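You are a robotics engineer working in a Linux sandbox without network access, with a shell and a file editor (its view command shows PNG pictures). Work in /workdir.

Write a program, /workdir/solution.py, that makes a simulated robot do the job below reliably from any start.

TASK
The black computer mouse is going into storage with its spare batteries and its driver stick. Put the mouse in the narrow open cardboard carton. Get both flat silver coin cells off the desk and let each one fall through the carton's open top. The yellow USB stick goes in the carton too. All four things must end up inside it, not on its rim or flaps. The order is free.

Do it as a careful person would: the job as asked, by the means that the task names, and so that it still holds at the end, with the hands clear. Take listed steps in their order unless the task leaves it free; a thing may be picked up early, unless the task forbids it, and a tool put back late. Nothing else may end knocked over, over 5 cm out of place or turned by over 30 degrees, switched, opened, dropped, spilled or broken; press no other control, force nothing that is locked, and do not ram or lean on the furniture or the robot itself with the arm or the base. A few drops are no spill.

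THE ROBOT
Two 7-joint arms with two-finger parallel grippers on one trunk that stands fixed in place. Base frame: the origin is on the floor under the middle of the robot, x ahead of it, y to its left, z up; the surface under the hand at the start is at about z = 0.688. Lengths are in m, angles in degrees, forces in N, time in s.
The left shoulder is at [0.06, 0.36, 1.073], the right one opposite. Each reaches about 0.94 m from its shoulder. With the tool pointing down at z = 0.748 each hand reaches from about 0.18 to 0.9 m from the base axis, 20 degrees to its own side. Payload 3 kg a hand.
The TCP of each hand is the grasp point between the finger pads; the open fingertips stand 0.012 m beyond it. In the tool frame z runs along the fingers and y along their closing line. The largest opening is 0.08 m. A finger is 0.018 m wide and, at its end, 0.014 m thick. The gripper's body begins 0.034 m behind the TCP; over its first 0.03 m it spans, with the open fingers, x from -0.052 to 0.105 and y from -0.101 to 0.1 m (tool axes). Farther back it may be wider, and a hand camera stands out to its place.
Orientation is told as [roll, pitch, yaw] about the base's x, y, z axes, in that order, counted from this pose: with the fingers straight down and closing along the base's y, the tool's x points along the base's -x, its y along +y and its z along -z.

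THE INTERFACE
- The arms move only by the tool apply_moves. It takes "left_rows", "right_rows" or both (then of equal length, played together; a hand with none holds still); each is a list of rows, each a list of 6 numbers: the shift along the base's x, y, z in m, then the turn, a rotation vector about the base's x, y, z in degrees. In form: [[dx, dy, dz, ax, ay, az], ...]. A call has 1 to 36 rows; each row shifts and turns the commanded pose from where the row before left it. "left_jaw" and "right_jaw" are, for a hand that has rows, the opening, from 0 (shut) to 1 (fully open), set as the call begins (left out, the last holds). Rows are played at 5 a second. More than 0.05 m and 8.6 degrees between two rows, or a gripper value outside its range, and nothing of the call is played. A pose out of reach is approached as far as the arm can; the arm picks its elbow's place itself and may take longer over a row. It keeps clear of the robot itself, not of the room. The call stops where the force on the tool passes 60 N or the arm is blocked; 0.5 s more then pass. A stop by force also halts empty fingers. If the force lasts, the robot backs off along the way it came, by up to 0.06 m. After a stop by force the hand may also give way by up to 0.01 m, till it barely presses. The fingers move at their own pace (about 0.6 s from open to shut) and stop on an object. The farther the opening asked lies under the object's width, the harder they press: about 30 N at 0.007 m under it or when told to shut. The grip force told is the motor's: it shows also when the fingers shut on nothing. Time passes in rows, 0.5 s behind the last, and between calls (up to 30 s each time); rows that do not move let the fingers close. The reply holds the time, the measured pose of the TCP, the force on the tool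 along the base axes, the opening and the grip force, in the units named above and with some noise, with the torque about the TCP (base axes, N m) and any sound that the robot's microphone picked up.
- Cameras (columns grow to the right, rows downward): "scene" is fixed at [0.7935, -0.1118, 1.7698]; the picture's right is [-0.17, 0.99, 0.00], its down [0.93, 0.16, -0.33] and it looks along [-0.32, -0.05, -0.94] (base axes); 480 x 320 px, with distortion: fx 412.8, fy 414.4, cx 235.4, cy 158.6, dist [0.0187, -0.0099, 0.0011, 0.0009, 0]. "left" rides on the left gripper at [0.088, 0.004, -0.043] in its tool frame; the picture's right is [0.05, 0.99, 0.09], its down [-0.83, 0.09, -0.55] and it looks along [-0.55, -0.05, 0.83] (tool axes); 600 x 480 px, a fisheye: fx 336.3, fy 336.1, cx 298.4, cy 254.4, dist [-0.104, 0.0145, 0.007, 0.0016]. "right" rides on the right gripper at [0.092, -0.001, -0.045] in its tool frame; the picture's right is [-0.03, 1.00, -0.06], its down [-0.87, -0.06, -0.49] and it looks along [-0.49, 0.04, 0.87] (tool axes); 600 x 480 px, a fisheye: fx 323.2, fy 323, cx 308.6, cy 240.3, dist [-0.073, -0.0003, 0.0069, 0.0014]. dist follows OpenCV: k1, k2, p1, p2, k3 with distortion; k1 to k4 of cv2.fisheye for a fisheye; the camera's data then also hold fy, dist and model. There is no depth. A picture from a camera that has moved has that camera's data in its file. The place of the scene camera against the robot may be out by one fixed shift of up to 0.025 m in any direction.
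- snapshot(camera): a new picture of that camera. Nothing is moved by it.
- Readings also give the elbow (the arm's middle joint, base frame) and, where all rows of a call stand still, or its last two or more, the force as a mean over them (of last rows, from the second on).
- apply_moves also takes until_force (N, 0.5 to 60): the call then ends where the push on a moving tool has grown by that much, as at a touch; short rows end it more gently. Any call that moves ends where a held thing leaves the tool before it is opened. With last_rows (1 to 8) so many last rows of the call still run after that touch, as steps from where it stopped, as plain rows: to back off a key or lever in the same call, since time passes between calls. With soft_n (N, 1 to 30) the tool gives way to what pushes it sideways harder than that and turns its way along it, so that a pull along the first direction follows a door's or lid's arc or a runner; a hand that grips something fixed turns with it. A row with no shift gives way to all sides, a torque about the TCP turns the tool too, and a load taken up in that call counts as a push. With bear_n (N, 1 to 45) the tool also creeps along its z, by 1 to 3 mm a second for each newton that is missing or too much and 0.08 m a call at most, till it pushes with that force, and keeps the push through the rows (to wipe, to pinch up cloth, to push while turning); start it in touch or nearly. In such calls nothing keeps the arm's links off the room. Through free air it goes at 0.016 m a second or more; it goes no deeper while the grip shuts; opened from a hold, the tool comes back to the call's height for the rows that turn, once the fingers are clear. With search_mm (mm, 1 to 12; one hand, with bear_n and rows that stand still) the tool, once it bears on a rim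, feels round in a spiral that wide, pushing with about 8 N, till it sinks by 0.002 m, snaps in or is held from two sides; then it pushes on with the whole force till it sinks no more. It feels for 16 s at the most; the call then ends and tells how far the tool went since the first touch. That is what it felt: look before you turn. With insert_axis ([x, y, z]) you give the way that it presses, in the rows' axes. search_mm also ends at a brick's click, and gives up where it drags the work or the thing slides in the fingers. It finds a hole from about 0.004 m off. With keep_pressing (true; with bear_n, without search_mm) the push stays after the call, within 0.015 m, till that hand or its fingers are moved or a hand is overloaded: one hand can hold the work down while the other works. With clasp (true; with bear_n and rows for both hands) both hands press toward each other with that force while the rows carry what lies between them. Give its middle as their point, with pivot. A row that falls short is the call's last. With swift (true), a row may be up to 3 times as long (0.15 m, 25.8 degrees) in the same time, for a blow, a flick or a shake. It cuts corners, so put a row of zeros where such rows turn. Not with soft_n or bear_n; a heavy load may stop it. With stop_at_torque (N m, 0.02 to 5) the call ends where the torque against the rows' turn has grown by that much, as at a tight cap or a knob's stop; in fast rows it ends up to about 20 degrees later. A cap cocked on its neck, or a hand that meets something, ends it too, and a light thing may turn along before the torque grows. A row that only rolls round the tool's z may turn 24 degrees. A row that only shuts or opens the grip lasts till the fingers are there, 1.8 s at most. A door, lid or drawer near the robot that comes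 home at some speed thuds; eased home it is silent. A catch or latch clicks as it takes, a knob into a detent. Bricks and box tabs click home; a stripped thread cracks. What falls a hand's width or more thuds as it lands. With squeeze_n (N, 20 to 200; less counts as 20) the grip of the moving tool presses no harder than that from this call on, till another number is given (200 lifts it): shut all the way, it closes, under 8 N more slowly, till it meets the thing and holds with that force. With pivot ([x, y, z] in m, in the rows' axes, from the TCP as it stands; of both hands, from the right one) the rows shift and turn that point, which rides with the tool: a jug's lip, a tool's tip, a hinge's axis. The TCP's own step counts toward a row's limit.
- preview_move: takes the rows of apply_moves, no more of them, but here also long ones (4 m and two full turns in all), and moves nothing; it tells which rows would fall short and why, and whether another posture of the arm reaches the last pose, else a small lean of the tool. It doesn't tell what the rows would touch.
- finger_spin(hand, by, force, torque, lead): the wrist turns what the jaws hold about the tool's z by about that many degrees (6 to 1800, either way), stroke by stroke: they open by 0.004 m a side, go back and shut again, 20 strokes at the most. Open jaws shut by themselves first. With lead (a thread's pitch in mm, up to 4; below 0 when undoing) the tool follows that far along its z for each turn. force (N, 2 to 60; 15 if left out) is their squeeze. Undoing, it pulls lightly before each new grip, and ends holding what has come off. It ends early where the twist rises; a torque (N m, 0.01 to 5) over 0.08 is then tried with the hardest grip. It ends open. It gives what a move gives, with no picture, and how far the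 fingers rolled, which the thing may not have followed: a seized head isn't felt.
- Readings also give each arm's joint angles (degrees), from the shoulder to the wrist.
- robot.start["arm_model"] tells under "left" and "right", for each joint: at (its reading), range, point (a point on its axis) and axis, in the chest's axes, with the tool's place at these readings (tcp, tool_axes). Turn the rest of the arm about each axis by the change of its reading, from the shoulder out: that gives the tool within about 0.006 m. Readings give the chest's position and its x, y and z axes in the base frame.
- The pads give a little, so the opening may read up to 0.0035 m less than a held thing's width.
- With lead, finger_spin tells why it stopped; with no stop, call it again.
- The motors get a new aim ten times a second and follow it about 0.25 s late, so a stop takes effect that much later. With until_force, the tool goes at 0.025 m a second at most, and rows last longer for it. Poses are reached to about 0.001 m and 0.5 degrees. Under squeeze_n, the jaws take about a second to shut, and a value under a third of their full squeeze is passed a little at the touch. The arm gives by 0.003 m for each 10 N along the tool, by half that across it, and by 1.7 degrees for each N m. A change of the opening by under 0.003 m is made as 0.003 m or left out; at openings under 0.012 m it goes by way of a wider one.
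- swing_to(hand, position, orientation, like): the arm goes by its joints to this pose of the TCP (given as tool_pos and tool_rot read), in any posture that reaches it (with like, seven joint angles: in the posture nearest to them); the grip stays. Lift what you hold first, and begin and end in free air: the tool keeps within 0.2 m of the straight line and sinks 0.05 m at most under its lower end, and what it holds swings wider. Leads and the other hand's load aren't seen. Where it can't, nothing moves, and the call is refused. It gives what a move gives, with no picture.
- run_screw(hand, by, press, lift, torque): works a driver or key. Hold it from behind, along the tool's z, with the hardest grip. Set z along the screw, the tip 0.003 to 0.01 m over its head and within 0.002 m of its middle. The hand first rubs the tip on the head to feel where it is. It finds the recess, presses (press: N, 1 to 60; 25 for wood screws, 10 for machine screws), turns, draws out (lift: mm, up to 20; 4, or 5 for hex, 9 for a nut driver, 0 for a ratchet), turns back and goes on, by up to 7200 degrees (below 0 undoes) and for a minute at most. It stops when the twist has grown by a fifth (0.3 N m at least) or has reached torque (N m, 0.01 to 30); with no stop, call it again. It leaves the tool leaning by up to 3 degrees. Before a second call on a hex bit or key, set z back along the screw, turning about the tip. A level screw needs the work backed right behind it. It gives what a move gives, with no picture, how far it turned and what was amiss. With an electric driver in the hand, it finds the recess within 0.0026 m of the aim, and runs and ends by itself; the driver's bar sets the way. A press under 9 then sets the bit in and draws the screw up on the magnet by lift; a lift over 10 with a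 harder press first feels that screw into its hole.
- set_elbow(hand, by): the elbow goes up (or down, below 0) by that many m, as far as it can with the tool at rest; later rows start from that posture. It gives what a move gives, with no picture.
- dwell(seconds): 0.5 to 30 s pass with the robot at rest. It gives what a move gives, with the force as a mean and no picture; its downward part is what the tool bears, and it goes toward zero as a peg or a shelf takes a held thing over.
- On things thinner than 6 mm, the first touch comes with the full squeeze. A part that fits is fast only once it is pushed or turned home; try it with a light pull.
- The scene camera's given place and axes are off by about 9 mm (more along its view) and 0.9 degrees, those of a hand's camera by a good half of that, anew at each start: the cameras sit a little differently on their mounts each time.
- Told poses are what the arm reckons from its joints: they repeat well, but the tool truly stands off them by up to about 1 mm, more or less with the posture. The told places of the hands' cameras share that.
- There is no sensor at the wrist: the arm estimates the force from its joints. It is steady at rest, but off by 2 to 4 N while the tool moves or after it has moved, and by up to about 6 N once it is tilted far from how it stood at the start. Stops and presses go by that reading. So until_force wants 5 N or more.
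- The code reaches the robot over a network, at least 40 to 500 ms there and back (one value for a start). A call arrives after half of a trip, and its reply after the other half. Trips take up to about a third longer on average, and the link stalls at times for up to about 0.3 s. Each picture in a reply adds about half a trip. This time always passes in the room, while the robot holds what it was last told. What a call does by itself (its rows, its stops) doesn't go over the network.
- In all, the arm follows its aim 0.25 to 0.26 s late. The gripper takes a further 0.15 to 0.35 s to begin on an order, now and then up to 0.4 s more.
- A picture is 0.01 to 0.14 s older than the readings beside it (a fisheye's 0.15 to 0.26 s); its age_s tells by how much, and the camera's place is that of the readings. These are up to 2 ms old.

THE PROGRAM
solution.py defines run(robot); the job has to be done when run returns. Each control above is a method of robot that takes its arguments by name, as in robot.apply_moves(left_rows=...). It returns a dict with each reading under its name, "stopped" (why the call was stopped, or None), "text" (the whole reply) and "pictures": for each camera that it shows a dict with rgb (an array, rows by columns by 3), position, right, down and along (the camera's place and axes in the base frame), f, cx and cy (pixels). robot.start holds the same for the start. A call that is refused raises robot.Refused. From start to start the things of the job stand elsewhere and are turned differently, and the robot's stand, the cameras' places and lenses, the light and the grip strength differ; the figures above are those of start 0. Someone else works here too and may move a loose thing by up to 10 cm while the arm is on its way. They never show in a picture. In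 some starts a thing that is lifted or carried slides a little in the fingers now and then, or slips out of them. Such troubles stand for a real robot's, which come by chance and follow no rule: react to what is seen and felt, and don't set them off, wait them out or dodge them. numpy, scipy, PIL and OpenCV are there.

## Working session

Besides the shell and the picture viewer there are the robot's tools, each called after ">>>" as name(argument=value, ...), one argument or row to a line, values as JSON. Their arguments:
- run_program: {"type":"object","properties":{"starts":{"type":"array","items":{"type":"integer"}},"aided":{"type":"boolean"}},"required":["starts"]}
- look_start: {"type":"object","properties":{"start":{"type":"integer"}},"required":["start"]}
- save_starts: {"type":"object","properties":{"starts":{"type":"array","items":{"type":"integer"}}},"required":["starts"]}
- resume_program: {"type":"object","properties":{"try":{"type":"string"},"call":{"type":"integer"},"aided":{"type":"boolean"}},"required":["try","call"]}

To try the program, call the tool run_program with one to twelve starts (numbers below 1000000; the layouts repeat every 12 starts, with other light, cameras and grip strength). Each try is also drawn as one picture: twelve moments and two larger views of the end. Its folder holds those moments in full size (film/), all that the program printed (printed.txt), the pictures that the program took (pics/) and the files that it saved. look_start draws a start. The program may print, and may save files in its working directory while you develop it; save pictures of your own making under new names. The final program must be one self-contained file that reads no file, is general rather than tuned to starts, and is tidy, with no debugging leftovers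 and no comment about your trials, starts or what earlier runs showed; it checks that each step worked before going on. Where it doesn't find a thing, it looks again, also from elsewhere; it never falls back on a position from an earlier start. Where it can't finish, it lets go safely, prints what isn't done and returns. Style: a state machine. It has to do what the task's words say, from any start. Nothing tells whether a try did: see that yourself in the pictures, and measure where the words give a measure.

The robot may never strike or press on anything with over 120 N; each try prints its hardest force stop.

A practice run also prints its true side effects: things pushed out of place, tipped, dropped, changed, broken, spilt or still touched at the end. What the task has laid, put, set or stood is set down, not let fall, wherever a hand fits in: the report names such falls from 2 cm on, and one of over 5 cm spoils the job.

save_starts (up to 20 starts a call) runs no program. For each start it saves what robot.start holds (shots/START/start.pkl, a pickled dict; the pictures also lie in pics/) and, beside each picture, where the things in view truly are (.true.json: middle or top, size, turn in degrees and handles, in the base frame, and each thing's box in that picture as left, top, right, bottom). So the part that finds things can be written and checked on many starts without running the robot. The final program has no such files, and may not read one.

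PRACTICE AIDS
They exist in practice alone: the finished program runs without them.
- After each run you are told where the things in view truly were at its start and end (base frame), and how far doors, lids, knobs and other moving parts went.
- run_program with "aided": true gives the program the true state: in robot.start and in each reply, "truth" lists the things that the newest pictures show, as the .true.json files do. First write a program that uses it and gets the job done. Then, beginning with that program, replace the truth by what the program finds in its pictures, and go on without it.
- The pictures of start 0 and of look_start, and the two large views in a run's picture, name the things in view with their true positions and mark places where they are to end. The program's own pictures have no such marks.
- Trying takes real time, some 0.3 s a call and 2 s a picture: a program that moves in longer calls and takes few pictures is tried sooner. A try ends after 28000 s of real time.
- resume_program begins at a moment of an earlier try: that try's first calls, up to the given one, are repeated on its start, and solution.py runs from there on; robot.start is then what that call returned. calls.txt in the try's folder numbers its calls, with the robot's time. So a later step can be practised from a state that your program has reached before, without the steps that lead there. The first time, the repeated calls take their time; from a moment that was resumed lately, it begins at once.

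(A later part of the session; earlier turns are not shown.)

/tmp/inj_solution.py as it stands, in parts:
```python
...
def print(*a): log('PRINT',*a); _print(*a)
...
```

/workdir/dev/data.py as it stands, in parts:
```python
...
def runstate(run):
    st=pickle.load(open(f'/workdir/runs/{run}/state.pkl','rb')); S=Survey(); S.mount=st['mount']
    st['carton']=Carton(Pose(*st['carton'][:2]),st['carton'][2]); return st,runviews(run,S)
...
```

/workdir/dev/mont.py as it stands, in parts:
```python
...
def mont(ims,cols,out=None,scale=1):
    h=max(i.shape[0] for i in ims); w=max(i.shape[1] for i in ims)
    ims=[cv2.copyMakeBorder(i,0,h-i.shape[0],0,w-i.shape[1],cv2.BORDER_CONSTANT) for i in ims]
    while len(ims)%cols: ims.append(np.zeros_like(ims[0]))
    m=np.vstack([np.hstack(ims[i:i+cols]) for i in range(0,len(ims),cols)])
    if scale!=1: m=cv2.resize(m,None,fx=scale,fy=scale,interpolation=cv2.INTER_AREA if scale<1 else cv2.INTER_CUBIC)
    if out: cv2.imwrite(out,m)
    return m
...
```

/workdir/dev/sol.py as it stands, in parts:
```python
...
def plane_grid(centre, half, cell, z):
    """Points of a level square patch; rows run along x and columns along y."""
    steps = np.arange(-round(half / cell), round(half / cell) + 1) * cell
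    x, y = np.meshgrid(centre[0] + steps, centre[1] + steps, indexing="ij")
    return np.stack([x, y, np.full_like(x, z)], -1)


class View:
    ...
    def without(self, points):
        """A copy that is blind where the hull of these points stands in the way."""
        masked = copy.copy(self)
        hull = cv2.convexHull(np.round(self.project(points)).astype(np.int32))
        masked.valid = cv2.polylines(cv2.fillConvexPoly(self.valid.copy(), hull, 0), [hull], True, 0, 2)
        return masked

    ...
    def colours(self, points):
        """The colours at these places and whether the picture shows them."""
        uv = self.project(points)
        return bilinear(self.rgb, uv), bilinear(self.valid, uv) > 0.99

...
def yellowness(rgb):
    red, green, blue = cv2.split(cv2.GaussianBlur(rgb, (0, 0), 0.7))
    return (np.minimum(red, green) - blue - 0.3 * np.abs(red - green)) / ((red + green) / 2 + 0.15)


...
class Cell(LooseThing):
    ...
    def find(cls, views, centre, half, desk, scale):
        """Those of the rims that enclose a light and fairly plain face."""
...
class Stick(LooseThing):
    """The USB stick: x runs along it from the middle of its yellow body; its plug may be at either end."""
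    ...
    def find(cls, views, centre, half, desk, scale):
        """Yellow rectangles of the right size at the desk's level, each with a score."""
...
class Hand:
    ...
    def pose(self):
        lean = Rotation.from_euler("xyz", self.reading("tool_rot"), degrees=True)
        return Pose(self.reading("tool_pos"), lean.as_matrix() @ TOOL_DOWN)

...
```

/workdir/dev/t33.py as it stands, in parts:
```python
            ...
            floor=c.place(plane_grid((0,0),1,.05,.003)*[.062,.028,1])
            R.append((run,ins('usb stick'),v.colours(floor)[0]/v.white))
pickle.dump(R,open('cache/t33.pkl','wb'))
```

```bash
cd /workdir; cat dev/src/45_place.py
```

```text
# ---------------------------------------------------------------- the workplace

Lead = namedtuple("Lead", "thing score")


class CartonMoved(Setback):
    """The carton has to be found anew."""


class NoWay(Blocked):
    """A hand has not set out, since something is in its way."""


class Workplace:
    """What is known of the desk and of what stands on it, and the means to get about and to look there."""

    # places of the TCP for an overview (x, outward y, outward yaw, pitch); the last is where a hand waits
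    STATIONS = ((0.5, 0.44, -35, 12), (0.55, 0.22, 0, 22), (0.53, 0.04, 35, 4), (0.42, 0.4, 10, 0))
    # the same for a look at the wall, with how much higher they are
    WALL_STATIONS = ((0.38, 0.32, 15, -30, 0.27 * Z), (0.45, 0.16, 30, -35, 0.2 * Z))
    # the same for places to pass where the direct way is not free: with the arm drawn in and stretched out
    DETOURS = ((0.42, 0.4, 0, 0), (0.62, 0.2, 0, 0))

    def __init__(self, robot):
        self.robot = robot
        readings = dict(robot.start)
        self.hands = [Hand(name, robot, readings) for name in HANDS]
        self.overview_height = float(np.mean([hand.pose.p[2] for hand in self.hands]))
        self.desk = self.overview_height - 0.45         # a first guess, till it is measured
        self.edge = self.carton = None
        self.floor_shade = 0.0                          # how light the carton's floor was at the last look
        self.clutter = self.tall_clutter = self.furniture = np.zeros((0, 3))
        self.first_views = []                           # the desk as it was before anything was moved
        self.mouse_origin = None                        # where the mouse lay, once it has been taken from there
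        self.doubting_viewpoints = []                   # from where the carton has just failed to show
        self.poor_viewpoints = []                       # from where it failed to show although it was there
        self.failed_grips = []                          # poses in which a hand did not get hold of a thing
        self.survey = Survey()
        for hand in self.hands:
            self.survey.add(hand.view(robot.start), self.desk)

    # ---- getting about

    def other(self, hand):
        return self.hands[1 - self.hands.index(hand)]

    def hand_for(self, place):
        return min(self.hands, key=lambda hand: gap(hand.arm.shoulder, place + 0.15 * Y))

    @property
    def packing_hand(self):
        return self.hand_for(self.carton.pose.p)

    @property
    def cruise_height(self):
        return self.carton.top + 0.05

    @property
    def mouse_moved(self):
        return self.mouse_origin is not None

    def room(self, *things, give=(0, 0, 0)):
        """The obstacles, with these things among them and with the carton shifted by as much as it may give."""
        fixed = [self.carton.surface(0.004) + give, self.furniture] if self.carton else []
        return Room(self.desk, np.vstack(fixed + [thing.points for thing in things]),
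                    np.vstack([self.clutter, self.tall_clutter]))

    def margins(self, places):
        """How far the places lie from the near edge, and from the things that stand or hang about."""
        things = cKDTree(np.vstack([self.clutter, self.tall_clutter, self.carton.points])[:, :2])
        return self.edge.into(places)[..., 0], things.query(places[..., :2], 6)[0][..., -1]

    def bare_places(self, farthest):
        """Bare places at most so far from both shoulders, each with a cost for narrow margins and for reach."""
        places = plane_grid((0.58, 0.06), 0.24, 0.04, self.desk).reshape(-1, 3)
        to_edge, to_things = self.margins(places)
        reach = np.array([max(gap(hand.arm.shoulder, place) for hand in self.hands) for place in places])
        shortfalls = np.maximum([0.1 - to_edge, 0.12 - to_things, reach - 0.74], 0)
        bare = (to_edge > 0.02) & (to_things > 0.045) & (reach < farthest)
        if not bare.any():
            raise Setback("there is no bare place on the desk")
        return list(zip(places[bare], (700, 1000, 500) @ shortfalls[:, bare]))

    def slides_from(self, place):
        """Shifts over the desk that narrow none of a place's margins, each with a cost for where it ends."""
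        shifts = np.linspace(0, 0.12, 7)[:, None, None] * np.array([level(way) for way in range(0, 360, 15)])
        to_edge, to_things = self.margins(place + shifts)
        free = (to_edge >= np.minimum(to_edge[0], 0.03)) & (to_things >= np.minimum(to_things[0], 0.05) - 0.005)
        free = np.logical_and.accumulate(free)
        costs = 1000 * np.maximum(0.07 - to_edge, 0) + 1500 * np.maximum(0.14 - to_things, 0)
        return list(zip(shifts[2::2][free[2::2]], costs[2::2][free[2::2]]))

    def plan(self, hand, options, where, rooms=None):
        """The best of the routes in the first of the rooms that has a free one."""
        options = list(options)
        for room in rooms or [self.room(self.other(hand))]:
            route = best_route(hand.arm, options, room, hand.boxes)
            if route.poses:
                return route
        raise Blocked(f"the {hand.name} hand finds no free way {where}")

    def plan_grip(self, hand, thing, options, others):
        """The best of the routes to a grip on a thing, past the others.

        The fingers keep off the low things about, whose plain rims may not have shown, and avoid grips that failed."""
        low_things, weighed = cKDTree(self.clutter[:, :2]), []
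        for option in options:
            goal = option.poses[-1]
            finger_backs = goal.out(np.outer((1, -1), (option.opening / 2 + FINGER) * Y) + TIP * Z)
            clear = low_things.query(finger_backs[:, :2], 3)[0][:, -1].min()
            repeats = sum(gap(goal.p, tried.p) < 0.015 and abs(goal.R[:, 1] @ tried.R[:, 1]) > 0.9
                          for tried in self.failed_grips)
            weighed.append(option._replace(cost=option.cost + 120 * max(1 - clear / 0.03, 0) + 50 * repeats))
        # to get at a thing that lies right against the carton, the hand may ease the carton aside a little
        rooms = [self.room(self.other(hand), *others, give=-give * self.carton.outward(thing.pose.p))
                 for give in (0, 0.007, 0.014)]
        return self.plan(hand, weighed, f"to the {thing.NAME}", rooms)

    def plan_meeting(self, giver, taker):
        """Routes of both hands to where the mouse changes hands: nose up, and if possible low over a bare place."""
        room, cruise, costs, meetings = self.room(), self.cruise_height + 0.05, [], []
        for (place, cost), height, yaw in itertools.product(self.bare_places(0.95), (0.15, 0.22, cruise - self.desk),
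                                                            (65, 90, 115)):
            costs.append(cost + 250 * height + 0.2 * abs(yaw - 90))
            meetings.append(Pose(place + height * Z, turn(Z, taker.side * yaw) @ turn(Y, -45) @ held_over(giver)))
        held, grip = giver.load.pose.inverse(), nose_grip(giver)
        offers = [way_in(meeting @ held, 0.11, cruise) for meeting in meetings]
        fetches = [way_in(meeting @ grip, 0.08, cruise, MAX_OPENING) for meeting in meetings]
        for hand, routes in ((giver, offers), (taker, fetches)):
            spare = hand.arm.solve([route.poses[-1] for route in routes], np.zeros(len(routes)))[1]
            costs = np.where(spare > 3, costs, np.inf)
        best, least = None, np.inf
        for k in np.argsort(costs):
            if costs[k] >= least:
                break
            fetch = best_route(taker.arm, [fetches[k]], room, taker.boxes)
            offer = best_route(giver.arm, [offers[k]] if costs[k] + fetch.cost < least else [], room, giver.boxes)
            if costs[k] + fetch.cost + offer.cost < least:
                best, least = (offer, fetch), costs[k] + fetch.cost + offer.cost
        if not best:
            raise Setback("the hands find no place to meet")
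        log("   meeting", round(least), round(best[0].cost), round(best[1].cost), best[1].poses[-1].p - self.desk * Z, round(heading(best[0].poses[-1].R[:, 2])))
        return best

    def best_way(self, hand, start, end):
        """The cost and the postures of the way between two postures that keeps clearest of the room and sags least."""
        room, rated = self.room(self.other(hand)), []
        for way in hand.arm.ways(start, end):
            fine = np.linspace(way[:-1], way[1:], 12)[1:].reshape(-1, 7)
            poses = hand.arm.poses(fine)
            sag = min(pose.p[2] for pose in hand.arm.poses(way[[0, -1]])) - min(pose.p[2] for pose in poses)
            cost = room.hand_cost(poses, hand.boxes()) + 0.6 * room.arm_costs(hand.arm, fine).max()
            rated.append((cost + 1000 * max(sag - 0.03, 0) + 10 * len(rated), way))
        return min(rated, key=lambda pair: pair[0])

    def free_way(self, hand, end):
        """The same from where the hand is, with a detour high over the desk where that is better."""
        cost, way = self.best_way(hand, hand.posture, end)
        for stop in hand.arm.solve([self.station(hand, *detour) for detour in self.DETOURS], [0, 0])[0]:
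            if cost > 30:
                (out_cost, out), (in_cost, on) = self.best_way(hand, hand.posture, stop), self.best_way(hand, stop, end)
                log("   detour", round(cost, 1), round(out_cost, 1), round(in_cost, 1))
                if max(out_cost, in_cost) + 15 < cost:
                    cost, way = max(out_cost, in_cost), np.vstack([out, on[1:]])
        log("   way", round(cost, 1), len(way))
        return cost, way

    def station(self, hand, x, y, yaw, pitch, shift=(0, 0, 0)):
        return Pose([x, hand.side * y, self.overview_height], downward(hand.side * yaw, pitch)).shifted(shift)

    def go_to_station(self, hand, *station):
        pose = self.station(hand, *station)
        if np.linalg.norm(hand.pose.step_to(pose) * [1, 1, 1, 0.001, 0.001, 0.001]) > 0.01:
            hand.swing_along(self.free_way(hand, hand.arm.solve([pose], [0])[0][0])[1], pose)

    def park(self, hand):
        """Takes a hand out of the other's way, to where it has the carton in sight."""
        x, y, yaw, pitch = self.STATIONS[-1]
        if self.carton:
            yaw, pitch = hand.side * heading(self.carton.pose.p - [x - 0.1, hand.side * y, 0]), -15
        self.go_to_station(hand, x, y, yaw, pitch)

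    def travel(self, hand, route):
        """Goes to the start of a route."""
        cost, way = self.free_way(hand, route.posture)
        if cost > 100:
            raise NoWay(f"the way of the {hand.name} hand is not free")
        hand.swing_along(way, route.poses[0])

    # ---- looking

    def look(self, hand):
        hand.call("dwell", seconds=0.5)
        return self.survey.correct(hand.view(self.robot.snapshot(camera=hand.name)))

    def look_round(self, hand, target, offsets):
        """Pictures of the target from these offsets, as far as the camera gets there or near."""
        self.park(self.other(hand))
        room, views = self.room(self.other(hand)), []
        for offset in offsets:
            route = best_route(hand.arm, viewing_options(hand, target + offset, target), room, hand.boxes)
            if route.poses:
                with suppress(NoWay):
                    self.travel(hand, route)
                    views.append(self.past_hands(self.look(hand)))
        return views

    def past_hands(self, view):
        """The view without the other hand and without what the hands hold."""
        for hand in self.hands:
            if hand.load:
                view = view.without(hand.pose.out(hand.load.points))
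            if hand.name != view.hand and view.sees(hand.pose.p):
                view = view.without(hand.pose.out(np.vstack([box_corners(*box) for box in hand.boxes()])))
        return view

    def take_overview(self, shift):
        views = []
        for hand in self.hands:
            self.go_to_station(hand, *self.STATIONS[-1])
        for hand, station in itertools.product(self.hands, self.STATIONS):
            self.go_to_station(hand, *station, shift)
            views.append(self.look(hand))
        return views

    def look_at_wall(self):
        hand, views = self.hands[0], []
        for station in self.WALL_STATIONS:
            self.go_to_station(hand, *station)
            views.append(self.look(hand))
        self.park(hand)
        return views

    def look_round_carton(self, first):
        ring = [0.13 * level(first + angle) + 0.38 * Z for angle in (0, 90, 180, 270)]
        return self.look_round(self.packing_hand, self.carton.pose.p, ring)

    # ---- making sense of the pictures

    def measure(self, views):
        """Calibrates the cameras, then finds the desk, the carton and whatever else stands about."""
        for view in views:
            self.survey.add(view, self.desk)
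        self.survey.adjust()
        views, cloud = self.survey.views, self.survey.cloud
        if desk_height(cloud) is None:
            raise Setback("the desk is not to be seen")
        self.desk = desk_height(cloud)
        for view in views:
            self.hands[HANDS.index(view.hand)].lens = view.tool.inverse() @ view.pose
        carton = find_carton(views, self.desk, (0.7, 0.25), 0.4) or find_carton(views, self.desk, (0.7, -0.25), 0.4)
        if not carton:
            raise Setback("the carton is not to be seen")
        clutter = np.vstack([raised_points([view for view in views if view.pose.p[1] * side > -0.1],
                                           [0.65, 0.39 * side], 0.4, self.desk) for side in (1, -1)])
        self.carton, self.clutter = carton, clutter[~carton.covers(clutter, 0.025)]
        self.first_views = [view.without(carton.points) for view in views]

    def map_furniture(self):
        scale, self.edge = self.carton.scale, near_edge(self.survey.views, self.desk)
        self.furniture = np.vstack([monitor_points(self.survey.views, self.desk, scale),
                                    shelf_points(self.look_at_wall(), self.desk, scale)])

    def in_reach(self, place):
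        return place[0] > 0.22 and any(gap(hand.arm.shoulder, place) < 0.95 for hand in self.hands)

    def has_room_for(self, thing):
        """Whether nothing else stands where the thing is supposed to lie."""
        there = self.clutter[np.linalg.norm((self.clutter - thing.pose.p)[:, :2], axis=1) < 0.02]
        return (there[:, 2] > thing.points[:, 2].min() + 0.012).sum() <= 3

    def find(self, finder, views, centre, half, least):
        """Leads to those of the things that a finder gives which lie on the desk outside the carton, the best first."""
        views = [view.without(self.carton.screen) for view in views]
        leads = []
        for thing, score in finder(views, centre, half, self.desk, self.carton.scale) if views else []:
            possible = self.has_room_for(thing) or (isinstance(thing, Mouse) and not self.mouse_moved)
            if score > least and possible and self.in_reach(thing.pose.p) and not self.carton.covers(thing.pose.p):
                leads.append(Lead(thing, score))
        return sorted(leads, key=lambda lead: -lead.score)

    def changes(self, overview):
        """Places within reach where something has come or gone since the first overview."""
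        views = [view.without(self.carton.points) for view in overview]
        grid = plane_grid(*Mouse.SEARCH_AREA, 0.0025, self.desk + 0.015)
        return list(filter(self.in_reach, changed_places(views, self.first_views, grid)))

    def map_round_mouse(self, mouse, views):
        """Adds the tall things that hang over the mouse's own place, such as a microphone, to the obstacles."""
        views = views + [view for view in self.survey.views if view.hand == views[0].hand]
        self.tall_clutter = dark_hull(views, mouse.pose.p, self.desk)

    def clear_place(self, mouse):
        """Takes the mouse itself from the obstacles."""
        self.clutter = self.clutter[(np.abs(mouse.own(self.clutter)[:, :2]) > (0.07, 0.048)).any(1)]
        self.tall_clutter = self.tall_clutter[np.linalg.norm(self.tall_clutter - mouse.pose.p, axis=1) > 0.11]

    def check_carton(self, *views):
        """Makes sure that the pictures show the carton in its known place, if they show that place well."""
        views = [view for view in map(self.past_hands, views) if view.sees(self.carton.points).mean() > 0.5
                 and all(np.linalg.norm(view.pose.p - eye) > 0.03 for eye in self.poor_viewpoints)]
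        log("   carton support", np.round([presence(self.carton, view) for view in views], 2))
        if views and np.mean([presence(self.carton, view) for view in views]) < 0.17:
            self.doubting_viewpoints = [view.pose.p for view in views]
            raise CartonMoved("the carton does not show where it was")

    def locate_carton(self, aside):
        """Looks for the carton round the place where it was, from so many degrees aside of the shoulder."""
        hand, known = self.packing_hand, self.carton
        toward = heading(hand.arm.shoulder - known.pose.p) + hand.side * aside
        offsets = [0.22 * level(toward + swing) + 0.38 * Z for swing in (-50, 0, 50)]
        views = self.look_round(hand, known.place(0.09 * Z), offsets) + [self.past_hands(self.look(self.other(hand)))]
        carton = find_carton(views, self.desk, known.pose.p, 0.2, [known.scale])
        if not carton:
            raise CartonMoved("the carton is not to be seen")
        if np.abs(carton.points - known.points).max() < 0.005:
            self.poor_viewpoints += self.doubting_viewpoints
        self.doubting_viewpoints = []
        self.carton, self.clutter = carton, self.clutter[~carton.covers(self.clutter, 0.025)]

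    def look_into_carton(self):
        """Counts what is to be seen on the carton's floor. The mouse shows by darkening it."""
        above = (self.cruise_height + 0.07 - self.desk) * Z - 0.005 * self.carton.pose.R[:, 1]
        contents = Counter()
        for view in self.look_round(self.packing_hand, self.carton.pose.p, [above]):
            carton = refine_carton(self.carton, [view], 0.001, (20, 12, 6, 4, 3, 2))
            floor = carton.place(plane_grid((0, 0), 1, 0.05, 0.003) * [0.062, 0.028, 1])
            colours = cv2.blur(view.colours(floor)[0] / view.white, (5, 3)) + 0.004
            warmth, shade = np.log(colours[..., 0] / colours[..., 2]), colours.mean(2)
            yellow, darkened = np.mean(warmth > np.median(warmth) + 0.5), np.mean(shade < 0.7 * self.floor_shade)
            cells = Cell.find_rims([view], carton.pose.p, 0.09, self.desk + 0.003, carton.scale)
            contents[Cell] = sum(1 for cell, score in cells if score > 0.66 and carton.covers(cell.pose.p))
            contents[Stick] = int(yellow > (0.01 if darkened > 0.08 else 0.025))
            contents[Mouse] = int(darkened > 0.3 and edge_support(carton, [view]) > 0.5)
            log("   inside", contents[Cell], np.round([yellow, darkened, edge_support(carton, [view])], 3))
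            self.floor_shade = shade
        return contents

    def refit_load(self, holder, *views):
        """Corrects the mouse's place in the fingers by what the views show, and gives it as it is in the room.

        It may have slid or swung there, but the views must speak clearly for that."""
        held = holder.load.carried(holder.pose)
        guesses = [held.pose.nudged([x, 0, z, 0, tilt, 0])
                   for x, z, tilt in itertools.product((0, -0.008), (0, -0.008), (0, -0.2, 0.2))]
        guesses += [holder.pose @ Pose(x * X, turn(Y, swing)) @ holder.load.pose
                    for x, swing in itertools.product((-0.006, 0.006), (-60, -45, -30, 30, 45, 60))]
        fits = [fit_shape(Mouse(guess, held.scale), views, [0.004, 0.001, 0.004, 0.02, 0.1, 0.02, 0.002], (14, 9, 5, 3))
                for guess in guesses]
        supports = np.array([edge_support(fit, views) for fit in fits])
        shifts = np.array([np.linalg.norm(fit.points - held.points, axis=1).mean() for fit in fits])
        best = np.argmax(supports - np.minimum(15 * shifts, 0.15))
        log("   refit", fits[best].place([0, 0, .0185]), round(np.degrees(np.arccos(fits[best].pose.R[2, 2]))), np.round(fits[best].pose.into(holder.pose.p) * 1e3), round(supports[best], 2), best, round(supports[12:].max(), 2))
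        if supports[best] < 0.42:
            raise Setback("the mouse is not to be made out in the fingers")
        holder.load = fits[best].carried(holder.pose.inverse())
        return fits[best]
```

```bash
cd /workdir; cat dev/src/50_job.py
```

```text
# ---------------------------------------------------------------- the job

class State(Enum):
    SURVEY = auto()         # calibrate the cameras, find the desk and the carton
    SEARCH = auto()         # look anew for things that are missing
    CHOOSE = auto()         # decide what comes next
    INSPECT = auto()        # take a close look at it
    PICK = auto()
    NUDGE = auto()          # slide the mouse to where the hand fits round it
    HAND_OVER = auto()      # regrip the mouse by its nose, so that it goes in tail first
    RELEASE = auto()
    VERIFY = auto()         # see whether it has ended up inside
    RECOVER = auto()        # get back to free air after a setback
    FIND_CARTON = auto()
    SET_DOWN = auto()       # put down what cannot be packed as it is held
    FINISH = auto()
    END = auto()


class Job:
    """The state machine. Each state is a method that gives the next state or raises Setback."""

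    WANTED = Counter({Stick: 1, Cell: 2, Mouse: 1})
    PATIENCE = 16           # setbacks with one thing before it is given up
    TRIES = 4               # setbacks at one place or with one hold before something else is tried

    def __init__(self, robot):
        self.place = Workplace(robot)
        self.leads = []
        self.missed = []                    # things as they lay when picking them up failed
        self.expected = []                  # things that are known to lie about there, however faintly they show
        self.searches = 0                   # how often the desk has been searched since a thing was last taken
        self.untraceable = set()            # kinds of thing that all searching has not turned up
        self.thing = self.hand = None       # what is being dealt with, and by which hand
        self.handed_over = self.carton_in_doubt = False
        self.tries_with_hold = 0
        self.let_in = Counter()             # things that have left the fingers over the carton's mouth
        self.packed = Counter()             # things that are known to be inside
        self.setbacks = Counter()           # by kind of thing and by state
        self.visits = Counter()

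    def run(self):
        state = State.SURVEY
        while state is not State.END:
            self.visits[state] += 1
            try:
                state = getattr(self, f"do_{state.name.lower()}")()
            except Setback as setback:
                print(f"{state.name.lower()}: {setback}")
                state = self.after_setback(state, setback)
        for kind in (self.WANTED - self.packed).elements():
            print(f"Not done: one {kind.NAME} is not in the carton.")

    def after_setback(self, state, setback):
        self.setbacks.update([type(self.thing), state])
        if state is State.FINISH:
            return State.END
        if state is State.SURVEY:
            return State.SURVEY if self.setbacks[state] < self.TRIES else State.FINISH
        if state is State.SET_DOWN and self.setbacks[state] >= self.TRIES:
            return State.FINISH
        held_up_at_mouth = state is State.RELEASE and self.hand.way_back and self.hand.load
        self.carton_in_doubt |= isinstance(setback, CartonMoved) or bool(held_up_at_mouth)
        if state in (State.INSPECT, State.PICK) and not (self.hand.load or self.hand.lost):
            if not isinstance(setback, CartonMoved):
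                self.missed.append(self.thing)
            self.leads.append(Lead(self.thing, 0.8))
            hemmed_in = state is State.PICK and isinstance(setback, Blocked) and self.misses(self.thing) >= 2
            if hemmed_in and isinstance(self.thing, Mouse):
                return State.NUDGE
        return State.RECOVER

    @property
    def carton_gone(self):
        return self.setbacks[State.FIND_CARTON] >= self.TRIES

    def given_up(self, kind):
        return self.carton_gone or kind in self.untraceable or self.setbacks[kind] >= self.PATIENCE * self.WANTED[kind]

    def kinds_due(self):
        """What is to be packed next. The mouse goes in last, since it would hide the rest."""
        missing = [kind for kind in self.WANTED - self.packed if not self.given_up(kind)]
        return [kind for kind in missing if kind is not Mouse] or missing

    def collect_leads(self, views):
        """Notes where the missing things seem to lie. What has been dealt with before must show clearly to count."""
        self.leads = []
        for kind, count in (self.WANTED - self.packed).items():
            dealt_with = self.let_in[kind] >= self.WANTED[kind] or (kind is Mouse and self.place.mouse_moved)
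            least = kind.FROM_AFAR + 0.1 * dealt_with
            self.leads += self.place.find(kind.find, views, *kind.SEARCH_AREA, least)[:count + 1]

    def expect(self, thing, score):
        self.expected.append(thing)
        self.leads.append(Lead(thing, score))

    def expected_near(self, thing):
        return [other for other in self.expected if other.may_be(thing, 0.06)]

    def forget_leads(self, place):
        self.leads = [lead for lead in self.leads if gap(lead.thing.pose.p, place) > 0.012]

    def misses(self, thing):
        return sum(other.may_be(thing, 0.012) for other in self.missed)

    def promise(self, lead):
        """How well a lead is worth following. The cells come first, since the stick may hide them in the carton."""
        return lead.score - 0.1 * self.misses(lead.thing) + 0.3 * isinstance(lead.thing, Cell)

    def note_taken(self, thing):
        self.searches = 0
        self.expected = [other for other in self.expected if other not in self.expected_near(thing)]
        if isinstance(thing, Mouse):
            self.leads = [lead for lead in self.leads if not isinstance(lead.thing, Mouse)]
            if not self.place.mouse_moved:
                self.place.mouse_origin = thing.pose.p

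    def hand_for_mouse(self, mouse):
        """The hand that will hand it over, unless that cannot get at it."""
        fetcher = self.place.other(self.place.packing_hand)
        too_far = gap(fetcher.arm.shoulder, mouse.pose.p) > 0.8
        in_reach = gap(self.place.packing_hand.arm.shoulder, mouse.pose.p) < 0.85
        return self.place.packing_hand if in_reach and (too_far or self.misses(mouse) >= self.TRIES - 1) else fetcher

    def way_on(self):
        """What is to happen to the thing that is held."""
        if not isinstance(self.thing, Mouse) or self.handed_over:
            return State.RELEASE
        camera_at_tail = self.hand.load.pose.R[0, 0] < 0
        return State.HAND_OVER if camera_at_tail and self.hand is not self.place.packing_hand else State.SET_DOWN

    def sight(self, thing, tolerance):
        """Makes sure that the thing still lies there, and gives how far it is off across the line of sight."""
        view = self.place.look(self.hand)
        seen = thing.sighted(view)
        if seen:
            ray, off = unit(thing.pose.p - view.pose.p), seen.pose.p - thing.pose.p
            off -= ray * (off @ ray)
            if np.linalg.norm(off) < tolerance:
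                return off * [1, 1, 0]
        if self.misses(thing) < 2:
            raise Setback(f"the {thing.NAME} is no longer where it was")
        return np.zeros(3)      # it has been found here time and again, so it is this one view that fails

    # ---- the states

    def do_survey(self):
        retries = self.visits[State.SURVEY] - 1
        self.place.measure(self.place.take_overview(0.025 * retries * level(130 * retries)))
        self.place.map_furniture()
        self.collect_leads(self.place.survey.views)
        return State.CHOOSE

    def do_search(self):
        place, angle = self.place, 40 * self.visits[State.SEARCH]
        self.searches += 1
        mouse_astray = place.mouse_moved and Mouse in self.kinds_due()
        overview = place.take_overview(0.03 * (not mouse_astray) * level(angle))
        self.collect_leads(overview + place.look_round_carton(angle))
        if mouse_astray:
            for spot in [spot for spot in place.changes(overview) if gap(spot, place.mouse_origin) > 0.06][:1]:
                self.expect(Mouse(Pose(spot), place.carton.scale), Mouse.FROM_AFAR)
        return State.CHOOSE

    def do_choose(self):
        self.thing = None
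        if not self.kinds_due():
            return State.FINISH
        leads = [lead for lead in self.leads
                 if type(lead.thing) in self.kinds_due() and self.misses(lead.thing) < self.TRIES]
        if leads:
            lead = max(leads, key=self.promise)
            self.leads.remove(lead)
            self.thing = lead.thing
            return State.INSPECT
        outside = Counter(type(lead.thing) for lead in self.leads)
        hidden = (self.let_in & (self.WANTED - outside)) - self.packed
        if hidden and self.searches:
            self.packed += hidden
            for kind in hidden.elements():
                print(f"One {kind.NAME} fell at the carton's mouth and is nowhere outside: it is taken to be inside.")
        elif self.searches < self.TRIES:
            return State.SEARCH
        else:
            self.untraceable.update(self.kinds_due())
            self.searches = 0
        return State.CHOOSE

    def do_inspect(self):
        place, guess = self.place, self.thing
        spot = guess.pose.at_height(place.desk).p
        if isinstance(guess, Mouse):
            self.hand = self.hand_for_mouse(guess)
            offsets = np.array([(-0.1, -0.14, 0.42), (0.04, 0.02, 0.48), (-0.08, 0.17, 0.5), (-0.24, 0.07, 0.48),
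                                (-0.1, 0.03, 0.46)]) * [1, -place.packing_hand.side, 1]
            if place.mouse_moved and gap(spot, place.mouse_origin) > 0.25:
                offsets *= 0.78
        else:
            self.hand = place.hand_for((spot + place.carton.pose.p) / 2)
            away, height = heading(place.carton.outward(spot)), place.cruise_height + 0.07 - place.desk
            offsets = [0.08 * level(away + swing) + height * Z for swing in (-55, 55)]
        views = place.look_round(self.hand, spot, offsets)
        seen = [lead for kind in self.kinds_due()
                for lead in place.find(kind.find, views, spot, 0.2, kind.FROM_CLOSE)[:self.WANTED[kind]]]
        for lead in seen:
            self.forget_leads(lead.thing.pose.p)
        self.leads += seen
        there = [thing for thing, _ in seen if thing.may_be(guess, 0.06)]
        if not there and self.expected_near(guess):
            there = [thing for thing, _ in place.find(guess.find_faint, views, spot, 0.06, guess.IF_EXPECTED)[:1]]
        if not there:
            return State.CHOOSE
        self.thing = min(there, key=lambda thing: gap(thing.pose.p, spot))
        self.forget_leads(self.thing.pose.p)
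        if isinstance(guess, Mouse) and not place.mouse_moved:
            place.map_round_mouse(self.thing, views)
            place.clear_place(guess)
            place.clear_place(self.thing)
        return State.PICK

    def do_pick(self):
        place, hand, thing = self.place, self.hand, self.thing
        is_mouse = isinstance(thing, Mouse)
        options = waist_options(thing, place.desk + 0.4) if is_mouse else pinch_options(thing, place.cruise_height)
        others = [other for other, _ in self.leads if not isinstance(other, Mouse)]
        route = place.plan_grip(hand, thing, options, others)
        middle, near, goal = route.poses[1:]
        place.travel(hand, route)
        place.check_carton(place.look(hand), place.look(place.other(hand)))
        hand.follow([middle], 0.12, route.opening)
        place.check_carton(place.look(place.other(hand)))
        shift = 0.8 * self.sight(thing, 0.006)
        thing, near, goal = thing.carried(Pose(shift)), near.shifted(shift), goal.shifted(shift)
        hand.follow([near], 0.06)
        self.sight(thing, 0.005)
        place.failed_grips.append(goal)     # till it has proved good
        if is_mouse:
            hand.follow([goal], 0.02, until_force=6)
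        else:
            hand.follow([goal.shifted(0.007 * Z)], 0.02, until_force=6)
            hand.play(np.tile([0, 0, -0.001, 0, 0, 0], (14, 1)), until_force=5)
        hand.grip(thing, 20 if isinstance(thing, Cell) else 40)
        place.failed_grips.pop()
        self.note_taken(thing)
        self.handed_over, self.tries_with_hold = False, 0
        hand.back_out()
        return self.way_on()

    def do_nudge(self):
        place, hand, mouse = self.place, self.hand, self.thing
        hand.back_out()
        options = nudge_options(mouse, hand, place.slides_from(mouse.pose.p), place.desk + 0.4)
        route = place.plan(hand, options, "to push the mouse")
        near, start, end = route.poses[1:]
        place.travel(hand, route)
        place.check_carton(place.look(hand), place.look(place.other(hand)))
        hand.follow([near], 0.1, route.opening)
        hand.follow([start], 0.02, until_force=6)
        hand.move(end, 0.025, until_force=8)
        self.note_taken(mouse)
        self.expect(mouse.carried(Pose(0.85 * (hand.pose.p - start.p))), 1.0)
        hand.reach(start, 0.06)
        hand.back_out()
        return State.CHOOSE

    def do_hand_over(self):
        place, giver = self.place, self.hand
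        taker = place.other(giver)
        place.park(taker)
        offer, fetch = place.plan_meeting(giver, taker)
        place.travel(giver, offer)
        giver.follow(offer.poses[1:], 0.12)
        place.travel(taker, fetch)
        taker.follow([fetch.poses[1], fetch.poses[2] @ Pose(-0.05 * Z)], 0.1, MAX_OPENING)
        mouse = place.refit_load(giver, place.look(taker), place.look(giver))
        grip = mouse.pose @ nose_grip(giver)
        taker.reach(grip @ Pose(-0.03 * Z), 0.06)
        taker.reach(grip, 0.025, until_force=6)
        taker.grip(mouse, 40)
        if taker.width > Buttons.SPAN * place.carton.scale:     # the pads are on the round body under the buttons
            higher = Pose(0.006 * mouse.pose.R[:, 2])
            taker.let_go(MAX_OPENING)
            taker.reach(higher @ grip, 0.025, until_force=6)
            taker.grip(mouse.carried(higher), 40)
        self.hand, self.handed_over, self.tries_with_hold = taker, True, 0
        giver.let_go(MAX_OPENING)
        giver.back_out()
        taker.back_out()
        place.refit_load(taker, place.look(taker), place.look(giver))
        return State.RELEASE

    def do_release(self):
        place, hand = self.place, self.hand
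        watcher = place.other(hand)
        place.park(watcher)
        route = place.plan(hand, release_options(place.carton, hand), "into the carton")
        place.travel(hand, route)
        view = place.look(hand)
        place.check_carton(view, place.look(watcher))
        if isinstance(hand.load, Mouse):
            planned = hand.load.carried(hand.pose)
            if np.abs(place.refit_load(hand, view).points - planned.points)[:, :2].max() > 0.005:
                raise Setback("the mouse has shifted in the fingers")
        hand.follow(route.poses[1:], 0.025, until_force=6)
        place.check_carton(place.look(watcher))
        hand.let_go(route.opening)
        self.let_in[type(self.thing)] += 1
        hand.back_out()
        return State.VERIFY

    def do_verify(self):
        self.packed |= self.place.look_into_carton() & self.let_in
        return State.CHOOSE

    def do_recover(self):
        place = self.place
        for hand in sorted(place.hands, key=lambda hand: bool(hand.load)):
            hand.back_out()
        if self.carton_in_doubt and not self.carton_gone:
            return State.FIND_CARTON
        if self.thing is None:
            return State.CHOOSE
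        kind, hand = type(self.thing), self.hand
        if hand.lost:
            self.thing, hand.lost = hand.lost, None
            self.expected.append(self.thing)
            if not place.carton.covers(self.thing.pose.p, 0.06):
                return State.INSPECT
            self.let_in[kind] += 1
            self.leads.append(Lead(self.thing, 0.6))
            return State.VERIFY
        if not hand.load:
            return State.CHOOSE
        self.tries_with_hold += 1
        return State.SET_DOWN if self.tries_with_hold >= self.TRIES or self.given_up(kind) else self.way_on()

    def do_find_carton(self):
        self.place.locate_carton(25 * self.setbacks[State.FIND_CARTON])
        self.carton_in_doubt = False
        return State.RECOVER

    def do_set_down(self):
        place, hand = self.place, self.hand
        place.park(place.other(hand))
        options = set_down_options(hand, place.bare_places(0.78), place.cruise_height)
        route = place.plan(hand, options, "down to the desk")
        place.travel(hand, route)
        hand.follow([route.poses[-1].shifted(0.04 * Z)], 0.1)
        self.expect(hand.put_down(0.046), 1.0)
        self.setbacks[type(self.thing)] += 1
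        return State.CHOOSE

    def do_finish(self):
        for hand in self.place.hands:
            hand.back_out()
            if hand.load:
                hand.put_down(hand.pose.p[2] - self.place.desk)
            self.place.park(hand)
        return State.END


def run(robot):
    Job(robot).run()
```

```bash
cd /workdir; cat > dev/t42.py <<'E'
from data import *
run=sys.argv[1]
st,V=runstate(run)
T={}
for v in V[:12]: T.update(v.T)
t=T['usb stick']; c=np.array(t['centre']); desk=st['desk']; sc=st['carton'].scale
print(t,desk,sc)
views=[v.without(st['carton'].screen) for v in V[:10]]
for th,s in Stick.find(views,c[:2],0.1,desk,sc): print(th.pose.p,round(s,2))
for th,s in Stick.find([v.without(st['carton'].screen) for v in V[12:14]],c[:2],0.1,desk,sc): print('close',th.pose.p,round(s,2))
ims=[]
g=plane_grid(c[:2],0.06,0.0005,desk+.005)
for i,v in enumerate(V[:14]):
    rgb,seen=v.colours(g)
    if seen.mean()>.5:
        im=(np.clip(rgb/v.white,0,1)[...,::-1]**.6*255).astype(np.uint8).copy(); cv2.putText(im,str(i),(3,15),0,.5,(0,255,0)); ims.append(im)
        y=yellowness(rgb/v.white); ims.append(cv2.cvtColor((np.clip(y/0.6,0,1)*255).astype(np.uint8),cv2.COLOR_GRAY2BGR)); print(i,v.white,y[100:140,100:140].max())
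cv2.imwrite('/workdir/dev/o.png',mont(ims,6))
E
cd dev; cat mont.py; python3 t42.py 031_start80
```

```text
import cv2,numpy as np,sys
def mont(ims,cols,out=None,scale=1):
    h=max(i.shape[0] for i in ims); w=max(i.shape[1] for i in ims)
    ims=[cv2.copyMakeBorder(i,0,h-i.shape[0],0,w-i.shape[1],cv2.BORDER_CONSTANT) for i in ims]
    while len(ims)%cols: ims.append(np.zeros_like(ims[0]))
    m=np.vstack([np.hstack(ims[i:i+cols]) for i in range(0,len(ims),cols)])
    if scale!=1: m=cv2.resize(m,None,fx=scale,fy=scale,interpolation=cv2.INTER_AREA if scale<1 else cv2.INTER_CUBIC)
    if out: cv2.imwrite(out,m)
    return m
if __name__=='__main__':
    mont([cv2.imread(f) for f in sys.argv[4:]],int(sys.argv[2]),sys.argv[1],float(sys.argv[3]))
{'name': 'usb stick', 'centre': [0.601, -0.018, 0.763], 'size': [0.019, 0.008, 0.055], 'yaw': 159.0, 'tilt': 90, 'foot_top_z': [0.759, 0.767]} 0.7595972484810546 1.1219984231840836
[ 0.5986 -0.0252  0.7596] 0.75
close [ 0.5978 -0.0246  0.7596] 0.86
0 [178. 161. 144.] 0.4771195
1 [216. 194. 188.] 0.41762775
2 [189. 170. 148.] 0.060794517
3 [182. 163. 144.] 0.48742327
4 [175. 156. 140.] 0.49215886
5 [188. 169. 147.] 0.06090263
6 [216. 195. 195.] 0.3964076
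7 [187. 166. 160.] 0.4359663
8 [191. 170. 162.] 0.46846303
9 [229. 205. 201.] 0.41876367
10 [160. 142. 123.] 0.4610186
12 [161. 143. 124.] 0.550203
13 [164. 148. 137.] 0.47986603
```

```bash
cd /workdir/dev; cat > t43.py <<'E'
from data import *
run=sys.argv[1]
st,V=runstate(run)
T={}
for v in V[:12]: T.update(v.T)
c=np.array([0.5986,-0.0252,0.7596]); cl=st['clutter']
d=np.linalg.norm((cl-c)[:,:2],axis=1)
print(np.round((cl[d<0.04]-c)*1e3))
E
python3 t43.py 031_start80; sed -n 1,110p src/30_room.py
```

```text
[[ 4.  8. 32.]
 [ 4. 14. 32.]
 [10.  8. 28.]
 [10. 14. 28.]]
# ---------------------------------------------------------------- obstacles

def raised_points(views, centre, half, desk):
    """Plane-sweep stereo: the tops of low things, where at least three views agree on an edge."""
    cell, coarse, window = 0.002, 8, (7, 7)
    greys = [np.dstack([np.sqrt(cv2.GaussianBlur(v.rgb.mean(2, dtype=np.float32), (0, 0), 0.8) + 10), v.valid])
             for v in views]
    heights, layers = np.arange(-0.012, 0.075, 0.004), []
    for height in heights:
        grid = plane_grid(centre, half, cell * coarse, desk + height)
        total = squares = count = 0
        for view, grey in zip(views, greys):
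            uv = cv2.resize(view.project(grid).astype(np.float32), None, fx=coarse, fy=coarse)
            value, seen = cv2.split(cv2.remap(grey, uv, None, cv2.INTER_LINEAR))
            seen = (cv2.blur(seen, window) > 0.99).astype(np.float32)
            value -= cv2.blur(value, window)
            value *= seen / np.sqrt(cv2.blur(value ** 2, window) + 0.2 ** 2)
            total, squares, count = total + value, squares + value ** 2, count + seen
        layers.append((cv2.blur(total ** 2 - squares, window) / np.maximum(count * (count - 1), 7))[::3, ::3])
    best = np.argmax(layers, 0)
    sure = (np.max(layers, 0) > 0.6) & (heights[best] > 0.014) & (best < len(heights) - 1)
    rows, cols = np.nonzero(ndimage.binary_opening(sure, np.ones((2, 2))))
    corner = grid[0, 0, :2] - (coarse - 1) / 2 * cell
    return np.c_[corner + 3 * cell * np.c_[rows, cols], desk + heights[best[rows, cols]]]


def dark_hull(views, centre, desk):
    """Space carving: the skin of the tall black things round a place, which no view can see through."""
    cell = 0.006
    space = np.array([plane_grid(centre, 0.22, cell, z) for z in desk + np.arange(0.075, 0.31, cell)])
    dark, sightings = np.ones(space.shape[:3], bool), 0
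    for view in views:
        uv = view.project(space)
        seen = bilinear(view.valid, uv) > 0.99
        shade = cv2.medianBlur((view.rgb / view.white).max(2), 3)
        dark &= ~seen | (bilinear(shade, uv) < 0.3)
        sightings = sightings + seen
    solid = ndimage.binary_opening(dark & (sightings >= 4), np.ones((3, 3, 3)))
    return space[solid & ~ndimage.binary_erosion(solid)]


def near_edge(views, desk):
    """A frame on the near edge of the dark mat, close to that of the desk; its x leads away from the robot."""
    grid = plane_grid((0.5, -0.1), 0.3, 0.002, desk)
    darkening, rated = -np.gradient(blend(views, grid, lambda rgb: rgb.min(2))[..., 0], axis=0), []
    for way in range(-27, 28):
        sums, stops = np.histogram(grid @ level(way), 500, (0, 1), weights=darkening)
        sums = ndimage.gaussian_filter1d(sums, 2)
        rated.append((sums.max(), way, stops[sums.argmax()]))
    _, way, distance = max(rated)
    return Pose(distance * level(way), turn(Z, way))


def match_template(views, measure, inside, outside, centre, height):
    """The level pose near a centre at which a measure is highest at the inside probes against the outside ones."""
    places, yaws = plane_grid(centre, 0.4, 0.016, height)[8:-8].reshape(-1, 3), range(-27, 28, 3)
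    points = places[:, None, None, None] + np.array([np.array([inside, outside]) @ turn(Z, yaw).T for yaw in yaws])
    score = 0
    for view in views:
        values = bilinear(np.dstack([measure(view.rgb / np.float32(255)), view.valid]), view.project(points))
        score = score - (np.diff(values[..., 0], axis=2)[:, :, 0] * values[..., 1].min(2)).sum(2)
    place, yaw = np.unravel_index(score.argmax(), score.shape)
    return Pose(places[place], turn(Z, yaws[yaw]))


def monitor_points(views, desk, scale):
    """Points all over the monitor, which is found as an upright rectangle that is brighter than its surroundings."""
    half = np.array([0, 0.266, 0.152]) * scale
    border = np.array([(0, y, z) for y, z in itertools.product(range(-2, 3), repeat=2) if 2 in (abs(y), abs(z))]) / 2
    middle = match_template(views, lambda rgb: cv2.blur(rgb.min(2), (5, 5)) ** 2, border * (half - 0.018),
                            border * (half + 0.018), (0.9, -0.4), desk + 0.238 * scale)
    return middle.out(lattice(-half - [0, 0.02, 0.02], half + 0.02, 0.015))


def woodiness(rgb):
    """From 0 to 1: whether the hue is warmer than that of the wall, which fills much of the picture."""
    warmth = cv2.blur((rgb[..., 0] - rgb[..., 2]) / (rgb.sum(2) + 0.1), (3, 3))
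    return cv2.blur(np.clip((warmth - np.percentile(warmth, 25)) / 0.1 - 0.2, 0, 1), (5, 5))


def shelf_points(views, desk, scale):
    """Points all round the wooden wall shelves, which are found by the near corner of the lower one."""
    front, end = np.linspace(0.02, 0.3, 8)[:, None] * Y, np.linspace(0.02, 0.17, 4)[:, None] * X
    inside = np.vstack([front - 0.014 * Z, end + 0.008 * Y, end + 0.07 * Y])
    outside = np.vstack([front - 0.036 * Z, end - 0.008 * Y - 0.025 * Z, end - 0.07 * Y])
    corner = match_template(views, woodiness, inside * scale, outside * scale, (0.85, 0.4), desk + 0.42 * scale)
    log("   shelf", corner.p, round(heading(corner.R[:, 0])))
    block = lattice((-0.022, -0.006, -0.03), (0.24, 0.4, 0.4), 0.02)
    return corner.out(block[(block == block.min(0)).any(1)])


def between(poses, spacing):
    """The poses along the straight pieces of a path, from its end back to its start."""
    yield poses[-1]
    for a, b in zip(poses[::-1], poses[-2::-1]):
        step = a.step_to(b)
        count = 1 + int((np.linalg.norm(step[:3]) + 0.002 * np.linalg.norm(step[3:])) / spacing)
        yield from (a.stepped(step * (k + 1) / count) for k in range(count))


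def box_distances(pose, boxes, points, reach=0.02):
    """Each point's distance from the nearest of the boxes that ride on a pose, up to the reach."""
    local = pose.into(points)
    near = ((local > boxes[:, 0].min(0) - reach) & (local < boxes[:, 1].max(0) + reach)).all(1)
    outside = np.maximum(np.maximum(boxes[:, 0] - local[near, None], local[near, None] - boxes[:, 1]), 0)
    distances = np.full(len(points), reach)
    distances[near] = np.minimum(np.sqrt((outside ** 2).sum(2).min(1)), reach)
    return distances
```

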